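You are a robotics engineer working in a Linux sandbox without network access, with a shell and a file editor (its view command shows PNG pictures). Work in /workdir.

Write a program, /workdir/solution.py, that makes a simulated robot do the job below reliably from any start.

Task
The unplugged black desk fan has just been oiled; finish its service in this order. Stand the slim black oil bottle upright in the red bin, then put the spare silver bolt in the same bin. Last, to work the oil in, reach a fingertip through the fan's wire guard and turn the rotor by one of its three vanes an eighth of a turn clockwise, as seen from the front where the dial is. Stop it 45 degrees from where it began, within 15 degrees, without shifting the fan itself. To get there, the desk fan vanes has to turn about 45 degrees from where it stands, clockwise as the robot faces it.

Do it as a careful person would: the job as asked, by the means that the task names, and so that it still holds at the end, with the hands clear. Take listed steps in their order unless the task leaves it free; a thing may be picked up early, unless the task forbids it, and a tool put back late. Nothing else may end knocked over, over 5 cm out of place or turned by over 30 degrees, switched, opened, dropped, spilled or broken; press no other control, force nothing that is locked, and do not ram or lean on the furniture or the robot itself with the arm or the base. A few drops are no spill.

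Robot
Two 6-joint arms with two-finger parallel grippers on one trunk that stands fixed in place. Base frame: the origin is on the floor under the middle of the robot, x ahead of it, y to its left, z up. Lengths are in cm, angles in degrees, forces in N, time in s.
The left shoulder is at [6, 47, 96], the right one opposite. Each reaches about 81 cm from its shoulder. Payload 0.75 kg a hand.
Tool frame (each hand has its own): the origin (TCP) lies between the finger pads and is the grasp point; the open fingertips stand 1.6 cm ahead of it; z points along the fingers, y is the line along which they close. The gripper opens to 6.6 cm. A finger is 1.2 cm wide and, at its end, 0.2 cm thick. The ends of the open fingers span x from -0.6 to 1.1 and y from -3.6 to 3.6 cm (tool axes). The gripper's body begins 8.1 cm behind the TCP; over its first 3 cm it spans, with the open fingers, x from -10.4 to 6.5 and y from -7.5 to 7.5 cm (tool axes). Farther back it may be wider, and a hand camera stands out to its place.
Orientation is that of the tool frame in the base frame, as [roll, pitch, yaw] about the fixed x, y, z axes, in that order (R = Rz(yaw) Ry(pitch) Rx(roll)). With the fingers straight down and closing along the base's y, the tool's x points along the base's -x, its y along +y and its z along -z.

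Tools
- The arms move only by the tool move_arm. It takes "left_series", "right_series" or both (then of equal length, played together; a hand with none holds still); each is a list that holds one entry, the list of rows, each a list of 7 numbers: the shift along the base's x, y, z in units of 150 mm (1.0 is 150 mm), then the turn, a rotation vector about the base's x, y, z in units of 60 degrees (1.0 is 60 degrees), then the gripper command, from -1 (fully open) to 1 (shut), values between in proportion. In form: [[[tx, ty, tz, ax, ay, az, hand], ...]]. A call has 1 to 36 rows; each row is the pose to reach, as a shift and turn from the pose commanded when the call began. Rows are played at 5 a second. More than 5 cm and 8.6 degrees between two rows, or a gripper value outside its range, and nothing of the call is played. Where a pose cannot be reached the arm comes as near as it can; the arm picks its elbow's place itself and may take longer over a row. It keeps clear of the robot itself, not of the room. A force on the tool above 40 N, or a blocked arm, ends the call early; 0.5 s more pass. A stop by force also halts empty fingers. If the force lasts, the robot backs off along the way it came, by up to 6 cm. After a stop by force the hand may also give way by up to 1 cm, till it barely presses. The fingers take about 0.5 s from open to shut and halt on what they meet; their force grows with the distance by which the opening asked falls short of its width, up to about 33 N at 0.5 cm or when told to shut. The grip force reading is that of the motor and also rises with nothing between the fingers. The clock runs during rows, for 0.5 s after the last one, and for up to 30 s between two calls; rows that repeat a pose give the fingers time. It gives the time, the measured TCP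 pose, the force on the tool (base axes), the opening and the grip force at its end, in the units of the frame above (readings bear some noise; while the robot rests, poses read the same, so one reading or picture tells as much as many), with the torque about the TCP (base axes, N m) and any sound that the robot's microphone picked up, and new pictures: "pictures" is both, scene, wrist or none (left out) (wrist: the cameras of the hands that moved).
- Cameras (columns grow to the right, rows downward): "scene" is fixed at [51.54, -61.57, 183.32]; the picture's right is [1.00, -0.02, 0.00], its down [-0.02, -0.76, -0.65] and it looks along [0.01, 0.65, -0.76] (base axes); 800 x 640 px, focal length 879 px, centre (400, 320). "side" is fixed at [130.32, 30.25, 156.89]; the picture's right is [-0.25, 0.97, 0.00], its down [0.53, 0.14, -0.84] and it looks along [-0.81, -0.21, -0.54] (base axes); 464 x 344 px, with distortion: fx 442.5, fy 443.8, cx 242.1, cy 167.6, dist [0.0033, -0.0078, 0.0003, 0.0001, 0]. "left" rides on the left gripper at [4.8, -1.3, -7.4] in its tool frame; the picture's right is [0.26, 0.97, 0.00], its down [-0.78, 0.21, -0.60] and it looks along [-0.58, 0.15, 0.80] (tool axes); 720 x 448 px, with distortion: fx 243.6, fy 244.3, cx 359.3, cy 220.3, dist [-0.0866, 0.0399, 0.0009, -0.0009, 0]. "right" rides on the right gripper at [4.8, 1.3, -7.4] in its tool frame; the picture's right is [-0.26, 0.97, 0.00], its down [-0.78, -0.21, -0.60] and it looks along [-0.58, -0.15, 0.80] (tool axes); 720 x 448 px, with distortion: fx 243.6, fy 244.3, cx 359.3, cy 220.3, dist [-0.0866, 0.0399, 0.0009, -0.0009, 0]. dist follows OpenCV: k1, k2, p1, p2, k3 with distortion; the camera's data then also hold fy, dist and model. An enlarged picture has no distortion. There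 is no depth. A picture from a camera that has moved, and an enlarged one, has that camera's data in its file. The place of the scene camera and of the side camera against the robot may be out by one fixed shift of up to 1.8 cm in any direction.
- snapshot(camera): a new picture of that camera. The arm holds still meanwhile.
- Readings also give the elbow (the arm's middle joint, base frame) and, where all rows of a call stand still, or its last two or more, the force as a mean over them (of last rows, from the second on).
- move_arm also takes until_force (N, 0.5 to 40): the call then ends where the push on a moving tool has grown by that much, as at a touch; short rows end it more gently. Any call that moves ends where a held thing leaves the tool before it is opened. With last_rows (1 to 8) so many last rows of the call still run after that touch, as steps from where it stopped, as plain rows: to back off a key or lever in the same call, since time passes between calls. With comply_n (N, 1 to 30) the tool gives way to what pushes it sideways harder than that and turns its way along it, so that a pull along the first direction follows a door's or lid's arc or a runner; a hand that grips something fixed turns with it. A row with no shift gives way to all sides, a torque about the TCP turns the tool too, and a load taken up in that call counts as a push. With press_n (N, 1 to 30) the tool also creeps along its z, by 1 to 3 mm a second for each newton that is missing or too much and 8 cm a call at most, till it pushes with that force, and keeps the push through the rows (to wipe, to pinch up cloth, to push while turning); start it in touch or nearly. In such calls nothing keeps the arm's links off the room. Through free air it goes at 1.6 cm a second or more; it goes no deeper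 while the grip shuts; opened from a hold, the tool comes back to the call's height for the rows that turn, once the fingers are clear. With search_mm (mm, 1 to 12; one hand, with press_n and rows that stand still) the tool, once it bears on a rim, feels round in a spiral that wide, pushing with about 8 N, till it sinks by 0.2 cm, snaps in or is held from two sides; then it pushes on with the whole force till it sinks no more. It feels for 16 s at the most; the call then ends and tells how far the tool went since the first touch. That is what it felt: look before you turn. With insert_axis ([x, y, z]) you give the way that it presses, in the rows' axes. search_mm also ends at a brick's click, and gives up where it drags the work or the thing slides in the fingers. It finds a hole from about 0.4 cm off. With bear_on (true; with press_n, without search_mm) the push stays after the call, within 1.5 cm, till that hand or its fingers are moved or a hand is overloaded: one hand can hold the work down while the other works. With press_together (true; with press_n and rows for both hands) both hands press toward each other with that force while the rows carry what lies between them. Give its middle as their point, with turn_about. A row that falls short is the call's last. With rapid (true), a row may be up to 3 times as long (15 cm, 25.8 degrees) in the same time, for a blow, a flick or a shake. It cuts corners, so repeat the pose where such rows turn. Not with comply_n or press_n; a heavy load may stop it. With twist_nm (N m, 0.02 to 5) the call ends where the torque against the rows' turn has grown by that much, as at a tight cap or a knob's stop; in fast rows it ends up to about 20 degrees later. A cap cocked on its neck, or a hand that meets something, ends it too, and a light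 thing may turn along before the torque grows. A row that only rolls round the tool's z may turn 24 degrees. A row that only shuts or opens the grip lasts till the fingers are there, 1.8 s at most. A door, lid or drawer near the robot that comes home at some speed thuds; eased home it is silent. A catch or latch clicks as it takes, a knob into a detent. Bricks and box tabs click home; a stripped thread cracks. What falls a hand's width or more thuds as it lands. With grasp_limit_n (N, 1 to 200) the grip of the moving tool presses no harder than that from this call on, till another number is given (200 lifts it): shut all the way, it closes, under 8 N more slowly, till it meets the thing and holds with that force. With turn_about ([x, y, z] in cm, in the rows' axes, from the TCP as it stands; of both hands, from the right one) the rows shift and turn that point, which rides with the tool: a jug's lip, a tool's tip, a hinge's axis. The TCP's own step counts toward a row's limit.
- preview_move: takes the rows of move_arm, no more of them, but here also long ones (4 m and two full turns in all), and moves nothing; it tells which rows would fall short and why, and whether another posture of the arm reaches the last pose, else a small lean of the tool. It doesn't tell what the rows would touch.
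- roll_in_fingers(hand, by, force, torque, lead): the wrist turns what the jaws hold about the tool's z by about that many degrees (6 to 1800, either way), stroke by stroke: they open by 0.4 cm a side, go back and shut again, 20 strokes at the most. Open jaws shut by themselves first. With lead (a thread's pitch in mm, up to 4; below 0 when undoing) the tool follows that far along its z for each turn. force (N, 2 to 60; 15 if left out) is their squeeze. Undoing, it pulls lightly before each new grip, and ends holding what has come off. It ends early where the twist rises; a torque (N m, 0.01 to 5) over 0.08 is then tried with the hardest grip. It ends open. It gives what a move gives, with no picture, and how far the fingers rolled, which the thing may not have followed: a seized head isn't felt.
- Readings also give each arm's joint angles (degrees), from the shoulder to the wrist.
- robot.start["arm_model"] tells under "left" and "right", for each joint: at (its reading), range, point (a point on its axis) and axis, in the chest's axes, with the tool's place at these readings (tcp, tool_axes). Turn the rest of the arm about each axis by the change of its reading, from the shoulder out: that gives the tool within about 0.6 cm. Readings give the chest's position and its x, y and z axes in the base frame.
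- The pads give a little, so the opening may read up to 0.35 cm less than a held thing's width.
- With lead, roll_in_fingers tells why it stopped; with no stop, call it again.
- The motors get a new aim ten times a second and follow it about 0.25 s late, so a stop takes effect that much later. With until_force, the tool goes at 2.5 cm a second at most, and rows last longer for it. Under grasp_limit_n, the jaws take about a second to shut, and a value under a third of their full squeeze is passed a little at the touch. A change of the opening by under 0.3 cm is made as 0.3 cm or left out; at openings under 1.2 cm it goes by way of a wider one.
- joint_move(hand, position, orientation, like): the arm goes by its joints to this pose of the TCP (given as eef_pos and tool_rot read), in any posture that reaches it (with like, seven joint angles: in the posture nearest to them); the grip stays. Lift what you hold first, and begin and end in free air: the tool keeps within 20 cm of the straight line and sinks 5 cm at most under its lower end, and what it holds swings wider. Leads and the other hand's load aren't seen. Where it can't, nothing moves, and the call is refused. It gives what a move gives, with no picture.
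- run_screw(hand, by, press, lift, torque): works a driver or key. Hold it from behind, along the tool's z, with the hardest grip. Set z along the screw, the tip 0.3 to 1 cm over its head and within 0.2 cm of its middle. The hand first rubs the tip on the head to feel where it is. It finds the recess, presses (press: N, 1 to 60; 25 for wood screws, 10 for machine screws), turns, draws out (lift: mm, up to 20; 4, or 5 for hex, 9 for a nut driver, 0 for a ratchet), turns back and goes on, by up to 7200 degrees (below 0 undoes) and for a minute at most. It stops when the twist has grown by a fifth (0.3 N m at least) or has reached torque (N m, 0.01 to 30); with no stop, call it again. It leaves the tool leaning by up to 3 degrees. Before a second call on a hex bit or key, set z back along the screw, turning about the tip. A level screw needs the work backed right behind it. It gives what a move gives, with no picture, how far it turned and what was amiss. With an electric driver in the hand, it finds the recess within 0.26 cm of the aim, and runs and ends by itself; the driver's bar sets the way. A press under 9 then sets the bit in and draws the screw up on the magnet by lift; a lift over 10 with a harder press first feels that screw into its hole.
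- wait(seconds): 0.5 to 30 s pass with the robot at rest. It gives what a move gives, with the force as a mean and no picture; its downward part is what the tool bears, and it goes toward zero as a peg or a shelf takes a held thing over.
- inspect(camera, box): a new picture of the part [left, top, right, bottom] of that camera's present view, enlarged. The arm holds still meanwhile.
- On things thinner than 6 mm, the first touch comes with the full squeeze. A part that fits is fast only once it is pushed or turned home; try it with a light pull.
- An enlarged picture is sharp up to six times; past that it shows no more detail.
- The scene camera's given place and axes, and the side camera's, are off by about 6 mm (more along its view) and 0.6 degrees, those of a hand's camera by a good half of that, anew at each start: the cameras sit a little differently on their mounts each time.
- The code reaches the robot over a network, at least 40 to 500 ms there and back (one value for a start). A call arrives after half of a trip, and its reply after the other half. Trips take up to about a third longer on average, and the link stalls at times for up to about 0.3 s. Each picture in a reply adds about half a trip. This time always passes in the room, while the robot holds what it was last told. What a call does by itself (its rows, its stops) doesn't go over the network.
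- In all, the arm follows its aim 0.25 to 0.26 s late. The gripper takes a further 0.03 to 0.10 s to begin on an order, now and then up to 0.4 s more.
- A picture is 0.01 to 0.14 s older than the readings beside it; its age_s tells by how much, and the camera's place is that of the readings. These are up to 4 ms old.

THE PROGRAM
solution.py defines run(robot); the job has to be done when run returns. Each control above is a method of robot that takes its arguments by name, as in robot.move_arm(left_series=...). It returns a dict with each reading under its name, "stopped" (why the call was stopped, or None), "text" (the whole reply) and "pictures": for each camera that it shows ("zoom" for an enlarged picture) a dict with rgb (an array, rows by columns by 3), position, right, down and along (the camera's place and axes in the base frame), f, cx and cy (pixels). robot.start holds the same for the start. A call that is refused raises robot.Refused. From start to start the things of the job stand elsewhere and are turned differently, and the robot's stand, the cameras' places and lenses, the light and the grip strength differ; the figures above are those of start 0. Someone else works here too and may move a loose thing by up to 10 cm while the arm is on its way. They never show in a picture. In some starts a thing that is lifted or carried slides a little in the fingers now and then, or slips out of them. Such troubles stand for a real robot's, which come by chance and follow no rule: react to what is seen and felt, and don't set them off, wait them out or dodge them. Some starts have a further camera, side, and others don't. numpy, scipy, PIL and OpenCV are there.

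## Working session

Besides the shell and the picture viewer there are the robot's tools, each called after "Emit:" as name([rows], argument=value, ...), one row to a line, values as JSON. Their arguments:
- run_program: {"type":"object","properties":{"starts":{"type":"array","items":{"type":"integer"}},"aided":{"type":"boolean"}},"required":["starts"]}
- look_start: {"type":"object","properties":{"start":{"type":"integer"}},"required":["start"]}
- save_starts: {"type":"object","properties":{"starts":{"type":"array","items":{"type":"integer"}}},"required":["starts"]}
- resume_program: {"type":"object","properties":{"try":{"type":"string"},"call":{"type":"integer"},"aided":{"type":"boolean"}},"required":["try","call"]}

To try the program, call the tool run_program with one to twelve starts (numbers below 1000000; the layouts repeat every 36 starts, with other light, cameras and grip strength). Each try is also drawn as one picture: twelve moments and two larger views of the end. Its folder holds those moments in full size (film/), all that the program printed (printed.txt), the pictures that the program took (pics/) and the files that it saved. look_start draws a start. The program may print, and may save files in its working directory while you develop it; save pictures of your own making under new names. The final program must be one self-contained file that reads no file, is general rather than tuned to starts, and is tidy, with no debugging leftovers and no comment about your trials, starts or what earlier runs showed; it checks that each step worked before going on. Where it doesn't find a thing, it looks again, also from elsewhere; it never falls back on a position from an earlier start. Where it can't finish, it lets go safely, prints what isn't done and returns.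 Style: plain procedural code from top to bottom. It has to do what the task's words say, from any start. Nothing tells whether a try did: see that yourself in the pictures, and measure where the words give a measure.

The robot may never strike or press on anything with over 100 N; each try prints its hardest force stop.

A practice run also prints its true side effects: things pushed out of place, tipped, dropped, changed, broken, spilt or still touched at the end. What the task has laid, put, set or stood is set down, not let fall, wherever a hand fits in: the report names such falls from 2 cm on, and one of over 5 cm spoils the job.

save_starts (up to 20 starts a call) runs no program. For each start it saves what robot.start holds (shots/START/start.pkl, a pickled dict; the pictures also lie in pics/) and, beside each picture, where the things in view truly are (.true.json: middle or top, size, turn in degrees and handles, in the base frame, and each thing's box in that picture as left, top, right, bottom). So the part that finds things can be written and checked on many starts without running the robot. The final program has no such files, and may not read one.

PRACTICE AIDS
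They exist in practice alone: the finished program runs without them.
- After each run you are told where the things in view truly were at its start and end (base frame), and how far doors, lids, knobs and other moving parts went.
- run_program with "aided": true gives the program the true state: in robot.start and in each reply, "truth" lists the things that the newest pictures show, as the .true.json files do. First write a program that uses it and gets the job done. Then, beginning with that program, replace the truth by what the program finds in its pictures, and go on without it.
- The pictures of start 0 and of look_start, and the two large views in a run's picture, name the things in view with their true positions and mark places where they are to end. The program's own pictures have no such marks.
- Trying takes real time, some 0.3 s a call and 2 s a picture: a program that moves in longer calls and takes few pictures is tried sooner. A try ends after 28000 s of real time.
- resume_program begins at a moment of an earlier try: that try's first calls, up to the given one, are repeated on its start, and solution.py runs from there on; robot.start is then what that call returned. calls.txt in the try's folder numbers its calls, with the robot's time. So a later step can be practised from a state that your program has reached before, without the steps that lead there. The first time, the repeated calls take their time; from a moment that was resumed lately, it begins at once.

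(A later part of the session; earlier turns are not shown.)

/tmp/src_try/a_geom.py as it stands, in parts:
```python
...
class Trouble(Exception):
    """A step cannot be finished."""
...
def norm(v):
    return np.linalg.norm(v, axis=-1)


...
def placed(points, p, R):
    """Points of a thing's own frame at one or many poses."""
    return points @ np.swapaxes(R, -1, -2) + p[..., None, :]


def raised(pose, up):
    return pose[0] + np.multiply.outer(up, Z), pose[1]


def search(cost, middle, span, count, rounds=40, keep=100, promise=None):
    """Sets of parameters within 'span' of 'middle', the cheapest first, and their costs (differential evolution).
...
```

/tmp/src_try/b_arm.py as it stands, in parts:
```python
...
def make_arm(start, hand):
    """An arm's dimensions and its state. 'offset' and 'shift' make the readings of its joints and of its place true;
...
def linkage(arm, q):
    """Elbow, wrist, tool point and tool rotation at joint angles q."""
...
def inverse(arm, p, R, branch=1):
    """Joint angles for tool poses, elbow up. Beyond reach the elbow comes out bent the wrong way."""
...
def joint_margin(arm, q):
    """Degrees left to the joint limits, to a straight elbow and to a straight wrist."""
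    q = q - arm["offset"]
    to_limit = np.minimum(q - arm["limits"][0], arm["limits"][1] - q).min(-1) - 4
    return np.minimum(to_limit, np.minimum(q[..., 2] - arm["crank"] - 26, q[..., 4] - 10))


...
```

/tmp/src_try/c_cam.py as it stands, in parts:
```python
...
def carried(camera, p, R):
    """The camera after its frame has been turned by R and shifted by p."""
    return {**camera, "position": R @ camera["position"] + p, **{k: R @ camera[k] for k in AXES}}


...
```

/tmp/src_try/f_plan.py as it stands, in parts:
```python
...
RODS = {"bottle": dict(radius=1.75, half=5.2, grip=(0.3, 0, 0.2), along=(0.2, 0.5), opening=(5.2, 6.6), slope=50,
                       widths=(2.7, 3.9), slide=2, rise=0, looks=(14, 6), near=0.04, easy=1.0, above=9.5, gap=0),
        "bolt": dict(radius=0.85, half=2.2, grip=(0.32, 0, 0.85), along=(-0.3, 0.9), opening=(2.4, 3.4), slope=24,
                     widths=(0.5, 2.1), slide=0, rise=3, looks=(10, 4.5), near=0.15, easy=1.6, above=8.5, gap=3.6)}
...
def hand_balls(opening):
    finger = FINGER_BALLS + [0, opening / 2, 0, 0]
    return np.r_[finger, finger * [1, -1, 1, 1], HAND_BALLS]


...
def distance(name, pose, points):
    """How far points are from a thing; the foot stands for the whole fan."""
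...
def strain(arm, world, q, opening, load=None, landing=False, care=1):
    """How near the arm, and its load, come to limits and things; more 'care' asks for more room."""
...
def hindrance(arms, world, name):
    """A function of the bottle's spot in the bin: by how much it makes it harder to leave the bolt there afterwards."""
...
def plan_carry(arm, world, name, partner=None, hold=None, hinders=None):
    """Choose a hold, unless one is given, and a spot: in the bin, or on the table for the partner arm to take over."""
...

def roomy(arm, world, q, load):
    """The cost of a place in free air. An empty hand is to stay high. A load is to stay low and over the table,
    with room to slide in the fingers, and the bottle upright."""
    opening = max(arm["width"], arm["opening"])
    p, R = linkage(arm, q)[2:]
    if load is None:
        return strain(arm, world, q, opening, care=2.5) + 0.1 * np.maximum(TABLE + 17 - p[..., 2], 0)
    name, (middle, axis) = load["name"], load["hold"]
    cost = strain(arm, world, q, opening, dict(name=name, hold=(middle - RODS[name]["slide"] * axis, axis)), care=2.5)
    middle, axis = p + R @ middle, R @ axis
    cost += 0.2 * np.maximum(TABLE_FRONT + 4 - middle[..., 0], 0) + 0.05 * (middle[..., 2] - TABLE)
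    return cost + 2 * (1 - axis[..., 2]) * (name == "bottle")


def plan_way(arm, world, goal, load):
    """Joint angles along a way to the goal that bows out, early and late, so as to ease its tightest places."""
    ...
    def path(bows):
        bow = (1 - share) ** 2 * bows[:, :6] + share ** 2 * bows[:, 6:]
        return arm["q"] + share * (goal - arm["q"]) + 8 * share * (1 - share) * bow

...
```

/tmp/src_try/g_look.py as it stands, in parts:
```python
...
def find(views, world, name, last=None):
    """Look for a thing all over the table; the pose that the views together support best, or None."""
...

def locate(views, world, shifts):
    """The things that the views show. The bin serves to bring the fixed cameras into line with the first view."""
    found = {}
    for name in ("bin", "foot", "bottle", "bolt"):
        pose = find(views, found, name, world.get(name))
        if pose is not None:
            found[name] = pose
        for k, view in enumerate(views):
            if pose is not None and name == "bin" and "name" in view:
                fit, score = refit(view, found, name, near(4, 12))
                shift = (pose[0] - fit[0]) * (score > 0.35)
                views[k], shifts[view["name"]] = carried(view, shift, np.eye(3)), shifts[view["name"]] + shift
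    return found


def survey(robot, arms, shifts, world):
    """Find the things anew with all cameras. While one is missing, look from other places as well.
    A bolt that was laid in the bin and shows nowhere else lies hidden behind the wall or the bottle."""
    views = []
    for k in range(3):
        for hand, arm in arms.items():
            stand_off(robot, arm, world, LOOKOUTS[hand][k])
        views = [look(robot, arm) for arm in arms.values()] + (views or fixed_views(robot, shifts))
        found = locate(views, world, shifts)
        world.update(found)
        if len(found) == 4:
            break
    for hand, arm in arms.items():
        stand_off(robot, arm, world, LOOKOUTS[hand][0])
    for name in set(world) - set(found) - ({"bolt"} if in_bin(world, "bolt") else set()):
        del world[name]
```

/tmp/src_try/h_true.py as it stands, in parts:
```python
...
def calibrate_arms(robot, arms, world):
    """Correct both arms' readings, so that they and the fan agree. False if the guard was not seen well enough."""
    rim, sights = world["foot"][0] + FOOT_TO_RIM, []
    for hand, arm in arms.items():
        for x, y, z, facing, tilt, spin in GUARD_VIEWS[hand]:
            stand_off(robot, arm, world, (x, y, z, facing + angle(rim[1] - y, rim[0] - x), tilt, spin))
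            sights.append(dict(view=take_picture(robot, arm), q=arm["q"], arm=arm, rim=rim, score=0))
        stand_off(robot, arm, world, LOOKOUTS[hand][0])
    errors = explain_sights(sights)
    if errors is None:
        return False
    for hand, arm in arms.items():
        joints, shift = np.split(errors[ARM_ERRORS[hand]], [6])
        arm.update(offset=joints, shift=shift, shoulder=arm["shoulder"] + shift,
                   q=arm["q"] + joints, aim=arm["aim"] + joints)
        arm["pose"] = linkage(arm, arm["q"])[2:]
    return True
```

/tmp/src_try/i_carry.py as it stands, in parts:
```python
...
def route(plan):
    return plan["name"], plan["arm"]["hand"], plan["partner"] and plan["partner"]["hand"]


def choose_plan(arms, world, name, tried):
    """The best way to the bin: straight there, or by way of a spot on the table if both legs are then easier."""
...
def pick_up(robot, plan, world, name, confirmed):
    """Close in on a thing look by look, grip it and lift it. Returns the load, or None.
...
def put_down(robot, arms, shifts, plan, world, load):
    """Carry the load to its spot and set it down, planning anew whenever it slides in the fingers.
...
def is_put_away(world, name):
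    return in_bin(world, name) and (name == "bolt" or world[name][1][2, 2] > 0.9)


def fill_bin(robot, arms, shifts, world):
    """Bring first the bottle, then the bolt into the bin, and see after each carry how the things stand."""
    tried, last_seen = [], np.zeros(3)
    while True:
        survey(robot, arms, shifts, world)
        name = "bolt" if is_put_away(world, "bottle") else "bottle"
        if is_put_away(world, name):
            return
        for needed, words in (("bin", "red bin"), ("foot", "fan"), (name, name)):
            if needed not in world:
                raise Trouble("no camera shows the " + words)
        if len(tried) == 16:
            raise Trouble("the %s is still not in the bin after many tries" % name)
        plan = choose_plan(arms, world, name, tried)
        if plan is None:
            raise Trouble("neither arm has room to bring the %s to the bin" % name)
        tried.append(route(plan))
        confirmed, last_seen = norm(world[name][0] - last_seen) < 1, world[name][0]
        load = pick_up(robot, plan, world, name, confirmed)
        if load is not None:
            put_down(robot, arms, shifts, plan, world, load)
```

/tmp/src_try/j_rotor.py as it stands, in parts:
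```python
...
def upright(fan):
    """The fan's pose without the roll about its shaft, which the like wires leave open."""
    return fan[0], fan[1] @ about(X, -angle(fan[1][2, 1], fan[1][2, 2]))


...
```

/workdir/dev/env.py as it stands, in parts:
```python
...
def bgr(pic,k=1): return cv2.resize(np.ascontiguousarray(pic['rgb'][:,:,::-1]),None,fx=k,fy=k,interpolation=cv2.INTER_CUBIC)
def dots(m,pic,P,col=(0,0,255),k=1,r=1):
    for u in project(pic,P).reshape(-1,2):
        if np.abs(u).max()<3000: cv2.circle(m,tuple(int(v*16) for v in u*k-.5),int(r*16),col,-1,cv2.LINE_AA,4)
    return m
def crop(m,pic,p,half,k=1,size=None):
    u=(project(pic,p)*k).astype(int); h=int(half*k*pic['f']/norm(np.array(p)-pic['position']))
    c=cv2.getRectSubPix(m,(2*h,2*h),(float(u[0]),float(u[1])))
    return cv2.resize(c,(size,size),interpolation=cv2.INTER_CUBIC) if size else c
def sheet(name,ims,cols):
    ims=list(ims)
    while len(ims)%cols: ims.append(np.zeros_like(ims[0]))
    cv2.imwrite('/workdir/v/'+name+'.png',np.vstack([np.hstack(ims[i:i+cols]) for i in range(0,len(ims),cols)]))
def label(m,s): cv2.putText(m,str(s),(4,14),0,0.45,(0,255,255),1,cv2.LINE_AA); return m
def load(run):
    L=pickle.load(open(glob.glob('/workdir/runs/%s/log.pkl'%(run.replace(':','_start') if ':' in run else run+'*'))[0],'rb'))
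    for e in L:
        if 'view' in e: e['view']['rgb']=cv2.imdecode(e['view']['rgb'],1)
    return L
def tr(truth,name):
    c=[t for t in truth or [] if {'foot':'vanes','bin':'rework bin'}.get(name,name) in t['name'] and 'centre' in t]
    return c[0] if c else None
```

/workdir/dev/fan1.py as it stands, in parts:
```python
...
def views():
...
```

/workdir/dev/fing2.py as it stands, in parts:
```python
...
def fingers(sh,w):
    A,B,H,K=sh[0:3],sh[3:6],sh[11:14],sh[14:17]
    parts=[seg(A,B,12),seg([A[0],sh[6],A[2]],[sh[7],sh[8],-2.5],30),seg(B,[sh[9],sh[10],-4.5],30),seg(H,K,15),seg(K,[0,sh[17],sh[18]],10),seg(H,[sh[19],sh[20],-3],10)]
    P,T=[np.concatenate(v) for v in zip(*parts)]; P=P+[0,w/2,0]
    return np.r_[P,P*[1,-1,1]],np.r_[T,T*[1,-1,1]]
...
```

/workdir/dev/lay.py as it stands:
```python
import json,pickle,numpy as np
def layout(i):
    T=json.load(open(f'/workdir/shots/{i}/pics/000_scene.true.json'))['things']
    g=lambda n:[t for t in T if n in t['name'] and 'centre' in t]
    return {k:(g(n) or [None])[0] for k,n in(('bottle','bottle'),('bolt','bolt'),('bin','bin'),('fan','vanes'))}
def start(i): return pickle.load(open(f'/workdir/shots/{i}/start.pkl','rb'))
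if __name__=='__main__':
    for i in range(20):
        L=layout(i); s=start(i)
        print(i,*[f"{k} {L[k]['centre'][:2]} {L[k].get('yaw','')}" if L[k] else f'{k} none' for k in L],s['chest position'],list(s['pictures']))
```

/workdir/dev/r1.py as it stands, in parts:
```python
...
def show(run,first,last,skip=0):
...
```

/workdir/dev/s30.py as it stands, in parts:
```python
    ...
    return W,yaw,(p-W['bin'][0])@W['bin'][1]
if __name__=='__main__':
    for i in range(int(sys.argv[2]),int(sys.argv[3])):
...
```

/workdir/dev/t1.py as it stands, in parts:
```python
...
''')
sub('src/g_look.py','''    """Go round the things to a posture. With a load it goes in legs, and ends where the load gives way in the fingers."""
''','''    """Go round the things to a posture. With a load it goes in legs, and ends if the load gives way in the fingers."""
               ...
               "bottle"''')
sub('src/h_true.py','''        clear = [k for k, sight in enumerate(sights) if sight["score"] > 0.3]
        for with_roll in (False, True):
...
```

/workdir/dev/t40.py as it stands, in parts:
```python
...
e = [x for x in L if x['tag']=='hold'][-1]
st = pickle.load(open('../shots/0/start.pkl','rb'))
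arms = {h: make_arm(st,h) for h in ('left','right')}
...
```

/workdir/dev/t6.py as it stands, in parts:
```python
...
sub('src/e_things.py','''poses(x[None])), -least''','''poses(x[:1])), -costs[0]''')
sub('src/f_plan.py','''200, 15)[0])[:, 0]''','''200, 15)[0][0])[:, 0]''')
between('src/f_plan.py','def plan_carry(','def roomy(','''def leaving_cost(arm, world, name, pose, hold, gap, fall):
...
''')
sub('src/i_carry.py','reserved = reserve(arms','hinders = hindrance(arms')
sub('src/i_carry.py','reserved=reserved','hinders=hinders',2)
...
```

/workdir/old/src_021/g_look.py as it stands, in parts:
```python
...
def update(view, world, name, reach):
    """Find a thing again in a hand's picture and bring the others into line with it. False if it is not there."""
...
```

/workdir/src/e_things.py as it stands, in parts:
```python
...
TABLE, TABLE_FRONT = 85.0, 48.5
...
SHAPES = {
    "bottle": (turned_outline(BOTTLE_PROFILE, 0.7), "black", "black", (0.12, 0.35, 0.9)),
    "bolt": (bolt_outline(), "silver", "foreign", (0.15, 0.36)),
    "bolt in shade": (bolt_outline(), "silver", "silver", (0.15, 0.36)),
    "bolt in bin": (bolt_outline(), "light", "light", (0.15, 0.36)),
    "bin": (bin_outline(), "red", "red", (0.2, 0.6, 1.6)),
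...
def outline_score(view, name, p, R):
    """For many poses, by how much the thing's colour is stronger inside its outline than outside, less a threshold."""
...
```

```bash
cd /workdir; python3 - <<'E'
import re
p='src/g_look.py'; s=open(p).read()
old=s[s.index('def locate('):s.index('def survey(')]
new='''def misalignment(view, world):
    """The shift of a fixed camera that lays the bin and the fan's foot on their outlines, if it shows them."""
    def cost(x):
        scores = [outline_score(view, name, world[name][0] - x, np.tile(world[name][1], (len(x), 1, 1)))
                  for name in ("bin", "foot") if name in world]
        return 0.001 * (x ** 2).sum(1) - np.sum(np.maximum(scores, -0.05), 0)

    x, costs = search(cost, np.zeros(3), (7, 7, 0), 800, 15)
    return x[0] * (costs[0] < -0.12)


def locate(views, world, shifts):
    """The things that the views show. Once the bin is found, the fixed cameras are brought into line."""
    found = {}
    for name in ("bin", "foot", "bottle", "bolt"):
        pose = find(views, found, name, world.get(name))
        if pose is not None:
            found[name] = pose
        for k, view in enumerate(views):
            if pose is not None and name == "bin" and "name" in view:
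                shift = misalignment(view, {**world, **found})
                views[k], shifts[view["name"]] = carried(view, shift, np.eye(3)), shifts[view["name"]] + shift
    return found


'''
s=s.replace(old,new); open(p,'w').write(s)
p='src/h_true.py'; s=open(p).read()
s=s.replace('''        arm["pose"] = linkage(arm, arm["q"])[2:]
    return True''','''        arm["pose"] = linkage(arm, arm["q"])[2:]
    world["foot"] = world["foot"][0] + errors[18:] * [1, 1, 0], np.eye(3)
    return True''')
open(p,'w').write(s)
E
cd dev; cat > t42.py <<'E'
from env import *
rng=np.random.default_rng(1)
runs=sorted(glob.glob('/workdir/runs/03[2679]_start*/log.pkl'))+sorted(glob.glob('/workdir/runs/029_start*/log.pkl'))
part=int(sys.argv[1])
for f in runs[part::2]:
    name=f.split('/')[-2]
    L=load(name.replace('_start',':'))
    S=[e for e in L if e['tag']=='survey']
    if not S: continue
    out=[]
    # group into surveys
    groups=[]; 
    for e in S:
        if not groups or e['call']-groups[-1][-1]['call']>3: groups.append([])
        groups[-1].append(e)
    for g in (groups[0],groups[-1]):
        hands=[e['view'] for e in g if 'hand' in e][:2]; fixed=[e['view'] for e in g if 'hand' not in e]
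        T=g[-1]['truth']
        if not fixed or tr(T,'bin') is None or tr(T,'foot') is None: continue
        b=find(hands+fixed,{},'bin',g[0]['world'].get('bin'))
        if b is None: out.append('nobin'); continue
        G=[e for e in L if e['tag']=='guard']
        foot=(np.array(tr(T,'foot')['centre'])+[3.6,0,-26.5]+(b[0]-np.array(tr(T,'bin')['centre']))*[1,1,0]+rng.normal(size=3)*[.3,.3,0],np.eye(3))
        for v in fixed:
            base=misalignment(v,dict(bin=b,foot=foot))
            v0=carried(v,base,np.eye(3))
            d=rng.uniform(-4.5,4.5,3)*[1,1,0]
            sh=misalignment(carried(v0,d,np.eye(3)),dict(bin=b,foot=foot))
            sc=[outline_score(v0,n,p[None],R[None])[0] for n,(p,R) in (('bin',b),('foot',foot))]
            out.append('%s %.1f e%.1f (%.2f %.2f)'%(v.get('name','?')[:2],norm(base),norm(sh+d),*sc))
    print(name[:3]+name[9:],' | '.join(out),flush=True)
E
(python3 t42.py 0 > /tmp/a.txt 2>&1 &) ; python3 t42.py 1 > /tmp/b.txt 2>&1; sleep 20; cat /tmp/a.txt /tmp/b.txt
```

```text
03221 sc 1.8 e0.0 (0.43 0.01) | si 1.7 e0.0 (0.60 0.18) | sc 0.0 e0.0 (0.37 0.01) | si 0.1 e0.0 (0.56 0.17)
03249 sc 2.1 e0.0 (0.55 0.17) | si 2.2 e0.0 (0.67 0.19) | sc 0.1 e0.0 (0.57 0.13) | si 0.1 e0.0 (0.57 0.19)
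03256 sc 1.6 e0.1 (0.45 0.20) | si 1.8 e0.0 (0.51 0.21) | sc 0.1 e0.0 (0.54 0.20) | si 0.1 e0.0 (0.43 0.21)
03262 sc 0.7 e0.0 (0.58 0.03) | si 0.4 e0.0 (0.51 0.17) | sc 0.0 e0.0 (0.66 0.09) | si 0.2 e0.0 (0.44 0.14)
03613 sc 1.9 e0.0 (0.76 0.23) | si 1.8 e0.0 (0.54 0.17) | sc 0.0 e0.0 (0.76 0.19) | si 0.1 e0.0 (0.55 0.18)
03626 sc 2.6 e0.0 (0.54 0.08) | si 2.6 e0.1 (0.46 0.11) | sc 0.1 e0.1 (0.54 0.14) | si 0.4 e0.0 (0.46 0.09)
03634 sc 0.8 e0.0 (0.65 0.10) | si 0.8 e0.0 (0.45 0.14) | sc 0.1 e0.0 (0.66 0.15) | si 0.1 e0.1 (0.48 0.16)
03671 sc 0.8 e0.0 (0.71 0.12) | si 3.9 e0.0 (0.18 0.04) | sc 0.1 e0.0 (0.71 0.15) | si 4.0 e0.1 (0.19 0.04)
0371 sc 2.7 e0.0 (0.68 0.07) | si 1.6 e0.0 (0.17 0.13) | sc 0.1 e0.0 (0.63 0.01) | si 1.8 e0.0 (0.13 0.13)
03716 sc 0.4 e0.0 (0.45 0.13) | si 0.6 e0.0 (0.60 0.16) | sc 0.1 e0.0 (0.46 0.10) | si 0.1 e0.0 (0.53 0.16)
0376 sc 1.5 e0.0 (0.60 0.10) | si 1.6 e0.0 (0.55 0.21) | sc 0.1 e0.0 (0.53 0.09) | si 0.1 e0.0 (0.49 0.19)
0392015 sc 2.0 e0.0 (0.42 -0.07) | si 2.1 e0.0 (0.40 0.19) | sc 0.1 e0.0 (0.36 -0.08) | si 0.3 e0.0 (0.31 0.17)
0392060 sc 0.5 e0.0 (0.57 0.15) | si 1.4 e2.8 (0.18 -0.06) | sc 0.0 e0.0 (0.58 0.16) | si 1.4 e4.9 (0.17 -0.06)
0392106 sc 0.5 e0.0 (0.58 0.19) | si 0.4 e0.0 (0.66 0.09) | sc 0.1 e0.0 (0.48 0.19) | si 0.1 e0.0 (0.59 0.15)
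0392152 sc 3.5 e0.0 (0.36 0.07) | si 3.7 e0.0 (0.54 0.22) | sc 0.3 e0.0 (0.34 0.06) | si 0.2 e0.0 (0.47 0.21)
029123 sc 3.2 e0.1 (0.51 0.07) | si 3.4 e0.0 (0.55 0.12) | sc 0.2 e0.0 (0.48 0.06) | si 0.1 e0.0 (0.51 0.11)
029160 sc 0.9 e0.0 (0.54 0.12) | si 1.0 e0.0 (0.55 0.16) | sc 0.1 e0.0 (0.55 0.04) | si 0.2 e0.0 (0.48 0.16)
029197 sc 2.2 e0.0 (0.70 0.19) | si 2.3 e0.0 (0.55 0.13) | sc 0.1 e0.0 (0.64 0.19) | si 0.0 e0.0 (0.48 0.13)
029264 sc 2.2 e0.0 (0.48 0.17) | si 2.1 e0.0 (0.47 0.17) | sc 0.2 e0.0 (0.46 0.15) | si 0.2 e0.0 (0.37 0.17)
029299 sc 1.7 e0.0 (0.59 0.15) | si 1.7 e0.0 (0.45 0.16) | sc 0.1 e0.0 (0.56 0.11) | si 0.3 e0.0 (0.37 0.16)
029360 sc 1.8 e0.0 (0.36 0.22) | si 1.8 e0.0 (0.65 0.19) | sc 0.1 e0.0 (0.43 0.20) | si 0.1 e0.0 (0.59 0.18)
03244 sc 2.0 e0.0 (0.59 0.05) | si 1.2 e3.1 (0.17 -0.04) | sc 0.1 e0.0 (0.60 0.05) | si 0.0 e3.3 (-0.01 -0.12)
03250 sc 1.9 e0.0 (0.27 -0.01) | si 1.2 e0.0 (0.30 0.20) | sc 1.8 e0.0 (0.22 -0.00) | si 1.2 e0.0 (0.25 0.20)
03257 sc 0.2 e0.0 (0.27 0.17) | si 0.3 e0.0 (0.51 0.17) | sc 0.2 e0.0 (0.23 0.16) | si 0.0 e0.0 (0.46 0.10)
03265 sc 0.8 e0.0 (0.56 0.15) | si 0.7 e0.0 (0.57 0.17) | sc 0.1 e0.0 (0.57 0.18) | si 0.1 e0.0 (0.50 0.14)
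03614 sc 2.3 e0.0 (0.73 0.16) | si 2.3 e0.0 (0.48 0.06) | sc 0.0 e0.0 (0.72 0.12) | si 0.1 e0.0 (0.48 0.04)
03632 sc 4.1 e0.0 (0.61 0.28) | si 3.5 e0.1 (0.50 0.15) | sc 0.3 e0.1 (0.65 0.18) | si 0.1 e0.0 (0.50 0.15)
03635 sc 0.3 e0.0 (0.29 -0.07) | si 0.4 e0.0 (0.58 0.14) | sc 0.4 e0.0 (0.29 -0.04) | si 0.2 e0.0 (0.59 0.18)
0368 sc 1.9 e0.0 (0.57 0.13) | si 1.9 e0.0 (0.55 0.13) | sc 0.1 e0.0 (0.58 0.15) | si 0.1 e0.0 (0.55 0.14)
03714 sc 2.3 e0.0 (0.73 0.16) | si 2.3 e0.0 (0.47 0.03) | sc 0.0 e0.0 (0.73 0.14) | si 0.1 e0.0 (0.43 0.07)
03735 sc 0.5 e0.0 (0.29 -0.06) | si 0.4 e0.0 (0.59 0.18) | sc 0.5 e0.0 (0.30 -0.07) | si 0.0 e0.0 (0.58 0.18)
0378 sc 1.8 e0.0 (0.57 0.08) | si 1.8 e0.0 (0.55 0.16) | sc 0.1 e0.0 (0.58 0.13) | si 0.1 e0.0 (0.51 0.11)
0392037 sc 4.8 e0.0 (0.30 0.09) | si 2.1 e0.0 (0.54 0.15) | sc 5.0 e0.0 (0.28 0.06) | si 0.2 e0.0 (0.51 0.11)
0392083 sc 1.5 e0.0 (0.46 0.22) | si 0.7 e0.2 (0.31 0.09) | sc 0.1 e0.0 (0.59 0.18) | si 0.1 e0.0 (0.31 0.09)
0392129 sc 1.9 e0.0 (0.70 0.12) | si 2.0 e0.0 (0.56 0.09) | sc 0.1 e0.0 (0.62 0.16) | si 0.2 e0.0 (0.57 0.12)
0392175 sc 0.9 e0.0 (0.52 0.22) | si 0.7 e0.0 (0.41 0.18) | sc 0.1 e0.0 (0.41 0.21) | si 0.4 e0.0 (0.34 0.18)
029158 sc 0.2 e0.0 (0.72 0.17) | si 0.3 e0.0 (0.59 0.05) | sc 0.1 e0.0 (0.68 0.16) | si 0.1 e0.0 (0.59 0.01)
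029194 sc 0.1 e0.0 (0.55 0.03) | si 2.9 e0.0 (0.32 -0.06) | sc 0.0 e0.0 (0.50 0.03) | si 1.2 e0.0 (0.27 -0.07)
029234 sc 1.9 e0.0 (0.60 0.23) | si 1.9 e0.0 (0.52 0.11) | sc 0.1 e0.0 (0.50 0.22) | si 0.2 e0.0 (0.50 0.07)
029269 sc 1.2 e0.1 (0.56 0.20) | si 1.2 e0.0 (0.64 0.14) | sc 0.1 e0.0 (0.48 0.20) | si 0.1 e0.0 (0.55 0.19)
029306 sc 3.4 e0.0 (0.70 0.14) | si 3.5 e0.0 (0.57 0.15) | sc 0.1 e0.0 (0.63 0.13) | si 0.1 e0.0 (0.51 0.17)
02981 sc 1.5 e0.0 (0.64 0.13) | si 1.7 e0.0 (0.39 0.20) | sc 0.0 e0.0 (0.62 0.12) | si 0.2 e0.0 (0.37 0.18)
```

```bash
cd /workdir/dev; cat > t43.py <<'E'
from env import *
ims=[]
for name,cam in (('036:71','side'),('037:1','side'),('039:2060','side'),('029:194','side'),('032:44','side'),('032:50','scene')):
    L=load(name); S=[e for e in L if e['tag']=='survey'][:4]
    hands=[e['view'] for e in S if 'hand' in e][:2]; fixed=[e['view'] for e in S if 'hand' not in e]
    T=S[-1]['truth']; b=find(hands+fixed,{},'bin',S[0]['world'].get('bin'))
    off=(b[0]-np.array(tr(T,'bin')['centre']))*[1,1,0]
    foot=(np.array(tr(T,'foot')['centre'])+[3.6,0,-26.5]+off,np.eye(3)); bot=(np.array(tr(T,'bottle')['centre'])+off,np.eye(3))
    v=[v for v in fixed if v['name']==cam][0]
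    v=carried(v,misalignment(v,dict(bin=b,foot=foot)),np.eye(3))
    k=3; m=bgr(v,k)
    for n,p in (('bin',b),('foot',foot),('bottle',bot)): dots(m,v,placed(SHAPES[n][0][0],*p),(0,255,0),k,1)
    ims.append(label(crop(m,v,np.array([62,-2,88]),32,k,450),name))
sheet('t43',ims,3)
E
python3 t43.py
```

```text
(no output)
```

View /workdir/v/t43.png

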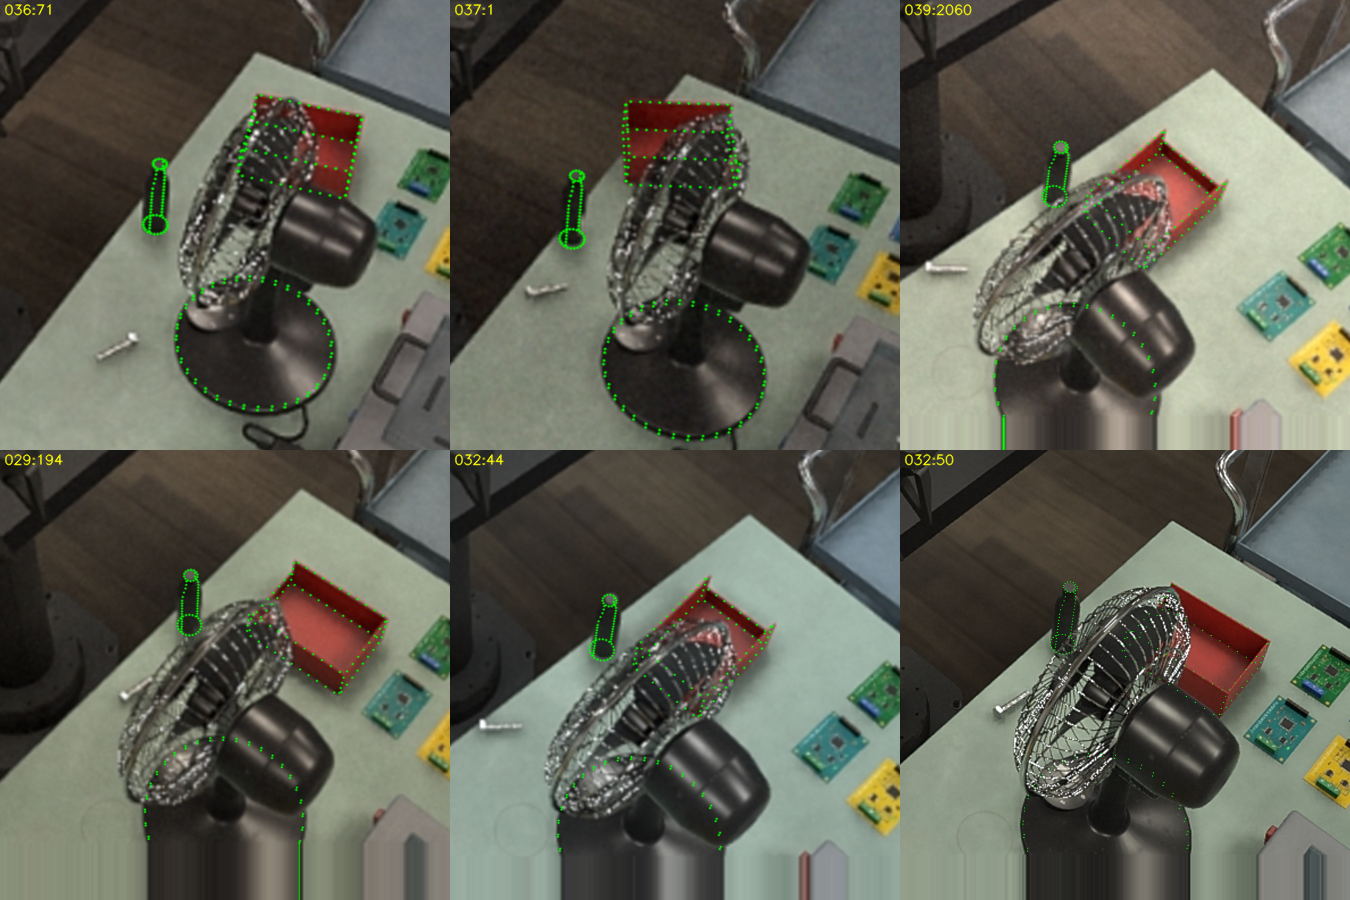

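```bash
cd /workdir; python3 - <<'E'
p='src/g_look.py'; s=open(p).read()
s=s.replace("(costs[0] < -0.12)","(costs[0] < -0.06)")
s=s.replace('''def survey(robot, arms, shifts, world):
    """Find the things anew with all cameras. While one is missing, look from other places as well.
''','''def survey(robot, arms, shifts, world, in_doubt=False):
    """Find the things anew with all cameras. While one is missing, or if in doubt, look from other places as well.
''')
s=s.replace("        if len(found) == 4:\n","        if len(found) == 4 and not in_doubt:\n")
open(p,'w').write(s)
p='src/i_carry.py'; s=open(p).read()
old=s[s.index('def fill_bin('):]
new='''def fill_bin(robot, arms, shifts, world):
    """Bring first the bottle, then the bolt into the bin, and see after each carry how the things stand."""
    tried, last_seen, in_doubt = [], np.zeros(3), False
    while True:
        survey(robot, arms, shifts, world, in_doubt)
        name = "bolt" if is_put_away(world, "bottle") else "bottle"
        if is_put_away(world, name):
            return
        for needed, words in (("bin", "red bin"), ("foot", "fan"), (name, name)):
            if needed not in world:
                raise Trouble("no camera shows the " + words)
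        if len(tried) == 16:
            raise Trouble("the %s is still not in the bin after many tries" % name)
        plan = choose_plan(arms, world, name, tried)
        if plan is None and in_doubt:
            raise Trouble("neither arm has room to bring the %s to the bin" % name)
        in_doubt = plan is None
        if plan:
            tried.append(route(plan))
            confirmed, last_seen = norm(world[name][0] - last_seen) < 1, world[name][0]
            load = pick_up(robot, plan, world, name, confirmed)
            if load:
                put_down(robot, arms, shifts, plan, world, load)


'''
s=s.replace(old,new); open(p,'w').write(s)
E
tail -c 200 old/src_039/i_carry.py | cat -A | tail -4
cd dev; cat > t44.py <<'E'
from env import *
st = pickle.load(open('../shots/0/start.pkl','rb'))
import os
if not os.path.exists('t44.pkl'):
    cases=[]
    for f in sorted(glob.glob('../runs/039_*/log.pkl')):
        L=pickle.load(open(f,'rb')); H=[x for x in L if x['tag']=='hold']
        for k,e in enumerate(H):
            if k and H[k-1]['first'] and not e['first']:
                arms = {h: make_arm(st,h) for h in ('left','right')}
                for h,a in arms.items(): a.update(e['arms'][h]); a['opening']=0
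                world = dict(e['world']); world.pop('bottle')
                arm = arms[e['hand']]; load_ = dict(name='bottle', hold=e['hold'])
                relay = k+1<len(H) and H[k+1]['arms'][e['hand']]['pose'][0][2]<99
                plan = plan_carry(arm, world, 'bottle', arms['left'] if relay else None, e['hold'], hindrance(arms, world, 'bottle'))
                cases.append((f.split('/')[2][9:],arm,world,load_,plan['spot'],relay))
    pickle.dump(cases,open('t44.pkl','wb'))
cases=pickle.load(open('t44.pkl','rb'))
def report(v=False):
  for name,arm,world,load_,spot,relay in cases:
    over=raised(spot,4 if relay else RODS['bottle']['above'])
    way=plan_way(arm,world,inverse(arm,*over),load_)
    p,R=linkage(arm,way)[2:]; m,ax=p+R@load_['hold'][0],R@load_['hold'][1]; b=m-6.5*ax
    room=(distance('bin',world['bin'],m[:,None]+np.c_[[-5.2,-2,0]]*ax[:,None])-1.75).min()
    balls=hand_balls(3.2); C=placed(balls[:,:3],p,R)
    hr=[(distance(n,world[n],C)-balls[:,3]).min() for n in ('bin','foot')]
    print(name,arm['hand'][0],'>'*int(relay),'h max %.1f mean %.1f min %.1f | x min %.1f mean %.1f | tilt max %.0f mean %.0f | len %.0f | bin %.1f hand %.1f %.1f jm %.0f'%((b[:,2]-85).max(),(b[:,2]-85).mean(),(b[:,2]-85).min(),b[:,0].min(),b[:,0].mean(),np.degrees(np.arccos(ax[:,2])).max(),np.degrees(np.arccos(ax[:,2])).mean(),norm(np.diff(b,axis=0)).sum(),room,*hr,joint_margin(arm,way).min()))
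    if v: print(np.c_[b[::2,0],b[::2,1],b[::2,2]-85].T.round(0))
if __name__=='__main__': report()
E
python3 t44.py
```

```text
        if load is not None:$
            put_down(robot, arms, shifts, plan, world, load)$
$
$
2015 l  h max 11.2 mean 9.4 min 4.0 | x min 52.4 mean 55.1 | tilt max nan mean nan | len 33 | bin 4.2 hand 9.6 10.8 jm 8
2037 r > h max 8.5 mean 7.1 min 4.0 | x min 52.4 mean 53.1 | tilt max 2 mean 1 | len 12 | bin 4.2 hand 5.8 10.0 jm 26
2037 l  h max 11.4 mean 9.6 min 4.2 | x min 52.0 mean 54.7 | tilt max 7 mean 4 | len 29 | bin 4.3 hand 5.8 11.3 jm 5
2060 r  h max 12.4 mean 9.8 min 4.3 | x min 52.0 mean 53.8 | tilt max 7 mean 5 | len 26 | bin 3.9 hand 5.6 6.5 jm 6
2083 r > h max 10.7 mean 8.3 min 4.0 | x min 52.1 mean 53.0 | tilt max 5 mean 4 | len 14 | bin 5.6 hand 6.9 11.4 jm 23
2083 l  h max 11.9 mean 10.9 min 5.2 | x min 52.6 mean 58.5 | tilt max nan mean nan | len 31 | bin 3.9 hand 7.8 8.0 jm 7
2106 l  h max 9.8 mean 8.7 min 4.0 | x min 52.7 mean 56.1 | tilt max nan mean nan | len 40 | bin 3.8 hand 10.0 12.5 jm 14
2129 r  h max 13.2 mean 10.0 min 4.2 | x min 52.2 mean 54.2 | tilt max nan mean nan | len 25 | bin 4.0 hand 8.5 5.5 jm 3
2152 l  h max 9.8 mean 8.4 min 4.4 | x min 52.2 mean 55.6 | tilt max nan mean nan | len 33 | bin 3.9 hand 8.4 12.2 jm 19
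2175 r > h max 8.8 mean 7.3 min 4.0 | x min 52.6 mean 53.2 | tilt max 2 mean 2 | len 13 | bin 5.8 hand 6.7 9.4 jm 25
2175 l  h max 10.2 mean 8.7 min 4.0 | x min 52.4 mean 54.2 | tilt max 5 mean 3 | len 24 | bin 3.8 hand 7.3 8.7 jm 16/workdir/dev/t44.py:27: RuntimeWarning: invalid value encountered in arccos
  print(name,arm['hand'][0],'>'*int(relay),'h max %.1f mean %.1f min %.1f | x min %.1f mean %.1f | tilt max %.0f mean %.0f | len %.0f | bin %.1f hand %.1f %.1f jm %.0f'%((b[:,2]-85).max(),(b[:,2]-85).mean(),(b[:,2]-85).min(),b[:,0].min(),b[:,0].mean(),np.degrees(np.arccos(ax[:,2])).max(),np.degrees(np.arccos(ax[:,2])).mean(),norm(np.diff(b,axis=0)).sum(),room,*hr,joint_margin(arm,way).min()))
```

```bash
cd /workdir; python3 - <<'E'
p='src/f_plan.py'; s=open(p).read()
old=s[s.index('def roomy('):]
new='''def way_cost(arm, world, q, load):
    """The cost of ways through free air, mostly that of their tightest places. An empty hand is to stay high.
    A load needs room to slide in the fingers. It is carried low and well over the table, and the bottle upright."""
    opening = max(arm["width"], arm["opening"])
    p, R = linkage(arm, q)[2:]
    if load is None:
        costs, harm = strain(arm, world, q, opening, care=2.5) + 0.1 * np.maximum(TABLE + 17 - p[..., 2], 0), 0 * p[..., 2]
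    else:
        rod, (middle, axis) = RODS[load["name"]], load["hold"]
        costs = strain(arm, world, q, opening, {**load, "hold": (middle - rod["slide"] * axis, axis)}, care=2.5)
        middle, axis = p + R @ middle, R @ axis
        height = middle[..., 2] - TABLE - rod["half"] * np.abs(axis[..., 2]) - rod["radius"]
        harm = height * (0.04 + 0.015 * np.maximum(TABLE_FRONT + 9 - middle[..., 0], 0))
        harm += 2 * norm(axis - Z) * (load["name"] == "bottle")
        costs += 0.2 * np.maximum(TABLE_FRONT + 4 - middle[..., 0], 0)
    return (costs ** 6).mean(0) ** (1 / 6) + harm.mean(0)


def plan_way(arm, world, goal, load):
    """Joint angles along a way to the goal that bows out, early and late, so as to ease its tightest places."""
    share = np.linspace(0, 1, 49)[1:, None, None]

    def path(bows):
        bow = (1 - share) ** 2 * bows[:, :6] + share ** 2 * bows[:, 6:]
        return arm["q"] + share * (goal - arm["q"]) + 8 * share * (1 - share) * bow

    def cost(bows):
        return way_cost(arm, world, path(bows), load) + 5e-5 * (bows ** 2).sum(1)

    span = np.minimum(np.abs(goal - arm["q"]).max(), [25, 30, 30, 40, 40, 40] * 2)
    return path(search(cost, np.zeros(12), span, 400, 40)[0][:1])[1::2, 0]


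'''
s=s.replace(old,new); open(p,'w').write(s)
E
cd dev; sed -i 's/np.arccos(ax\[:,2\])/np.arccos(ax[:,2].clip(-1,1))/g' t44.py; time python3 -c "
import t44; t44.report(True)"
```

```text
2015 l  h max 11.7 mean 9.6 min 5.2 | x min 55.8 mean 64.0 | tilt max 1 mean 0 | len 27 | bin 4.2 hand 8.1 10.7 jm 8
[[56. 60. 62. 63. 64. 64. 64. 65. 65. 66. 67. 68.]
 [-1.  6. 10. 13. 14. 15. 15. 16. 16. 17. 18. 18.]
 [ 5.  9. 11. 12. 11. 11. 10.  9.  9.  9.  9.  9.]]
2037 r > h max 8.3 mean 6.6 min 4.0 | x min 53.9 mean 57.5 | tilt max 1 mean 0 | len 16 | bin 3.7 hand 5.8 7.0 jm 26
[[57. 58. 58. 58. 58. 58. 58. 58. 58. 58. 57. 55.]
 [-5. -7. -7. -8. -8. -8. -8. -8. -8. -7. -5. -2.]
 [ 4.  7.  8.  8.  8.  8.  7.  7.  6.  6.  5.  5.]]
2037 l  h max 11.3 mean 9.4 min 5.3 | x min 55.4 mean 62.6 | tilt max 1 mean 0 | len 21 | bin 2.7 hand 6.0 12.4 jm 5
[[55. 57. 58. 59. 61. 62. 63. 64. 65. 66. 68. 69.]
 [ 1.  3.  4.  5.  6.  6.  6.  6.  6.  7.  8.  9.]
 [ 5.  9. 11. 11. 11. 10. 10.  9.  9.  9.  9.  9.]]
2060 r  h max 11.0 mean 8.8 min 4.0 | x min 54.2 mean 58.2 | tilt max 1 mean 1 | len 25 | bin 3.4 hand 5.1 4.3 jm 6
[[ 54.  57.  59.  59.  59.  59.  58.  58.  58.  58.  58.  59.]
 [ -9. -13. -15. -15. -14. -12. -10.  -8.  -6.  -5.  -3.  -2.]
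 [  4.   6.   7.   8.   8.   9.   9.  10.  10.  11.  11.  10.]]
2083 r > h max 10.5 mean 8.5 min 4.0 | x min 53.6 mean 57.0 | tilt max 1 mean 0 | len 20 | bin 5.0 hand 6.9 5.9 jm 21
[[54. 56. 57. 58. 58. 58. 58. 58. 58. 58. 57. 55.]
 [ 0. -3. -5. -5. -5. -5. -5. -5. -4. -4. -2.  1.]
 [ 5.  8. 10. 11. 10. 10. 10.  9.  9.  8.  7.  5.]]
2083 l  h max 11.3 mean 8.8 min 5.3 | x min 55.4 mean 61.4 | tilt max 1 mean 0 | len 25 | bin 2.9 hand 6.4 8.0 jm 7
[[55. 57. 58. 59. 60. 61. 62. 63. 64. 65. 65. 64.]
 [ 4.  7.  9.  9. 10. 11. 12. 12. 13. 13. 11.  8.]
 [ 5.  9. 11. 11. 11. 10.  9.  8.  7.  7.  8.  9.]]
2106 l  h max 10.3 mean 9.3 min 4.2 | x min 54.9 mean 59.6 | tilt max 0 mean 0 | len 34 | bin 3.7 hand 9.5 12.0 jm 14
[[55. 59. 61. 61. 61. 60. 59. 58. 58. 58. 60. 63.]
 [ 4. 10. 14. 15. 15. 14. 12. 11. 11. 12. 15. 20.]
 [ 4.  7.  9.  9. 10. 10. 10. 10. 10. 10. 10. 10.]]
2129 r  h max 11.5 mean 8.8 min 3.8 | x min 57.5 mean 58.3 | tilt max 1 mean 0 | len 18 | bin 3.9 hand 7.9 4.5 jm 3
[[57. 58. 58. 58. 58. 58. 58. 58. 58. 58. 59. 61.]
 [-8. -8. -7. -6. -5. -4. -3. -1. -0.  1.  2.  2.]
 [ 4.  6.  7.  7.  8.  9.  9. 10. 11. 11. 11. 11.]]
2152 l  h max 9.8 mean 8.0 min 4.6 | x min 57.3 mean 59.8 | tilt max 0 mean 0 | len 35 | bin 2.9 hand 8.4 11.6 jm 19
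[[58. 61. 61. 61. 61. 60. 59. 58. 57. 58. 59. 62.]
 [-2.  3.  5.  6.  5.  4.  2.  0. -0.  1.  4. 10.]
 [ 5.  8.  9. 10.  9.  9.  8.  7.  7.  7.  7.  9.]]
2175 r > h max 9.2 mean 6.9 min 4.0 | x min 54.1 mean 57.4 | tilt max 2 mean 0 | len 17 | bin 5.8 hand 6.7 6.3 jm 25
[[58. 58. 58. 57. 58. 58. 58. 58. 58. 58. 57. 55.]
 [-6. -8. -8. -8. -8. -7. -7. -7. -6. -5. -4. -1.]
 [ 5.  8.  9.  9.  9.  8.  7.  7.  6.  6.  5.  4.]]
2175 l  h max 12.3 mean 9.4 min 5.6 | x min 55.3 mean 60.8 | tilt max 1 mean 0 | len 25 | bin 3.7 hand 6.9 9.9 jm 16
[[55. 57. 58. 59. 60. 61. 62. 63. 63. 64. 64. 64.]
 [ 2.  4.  6.  7.  9. 10. 11. 13. 14. 14. 14. 11.]
 [ 6. 10. 12. 12. 12. 11.  9.  8.  8.  7.  8.  9.]]
real	0m31.182s
user	0m30.690s
sys	0m0.684s
```

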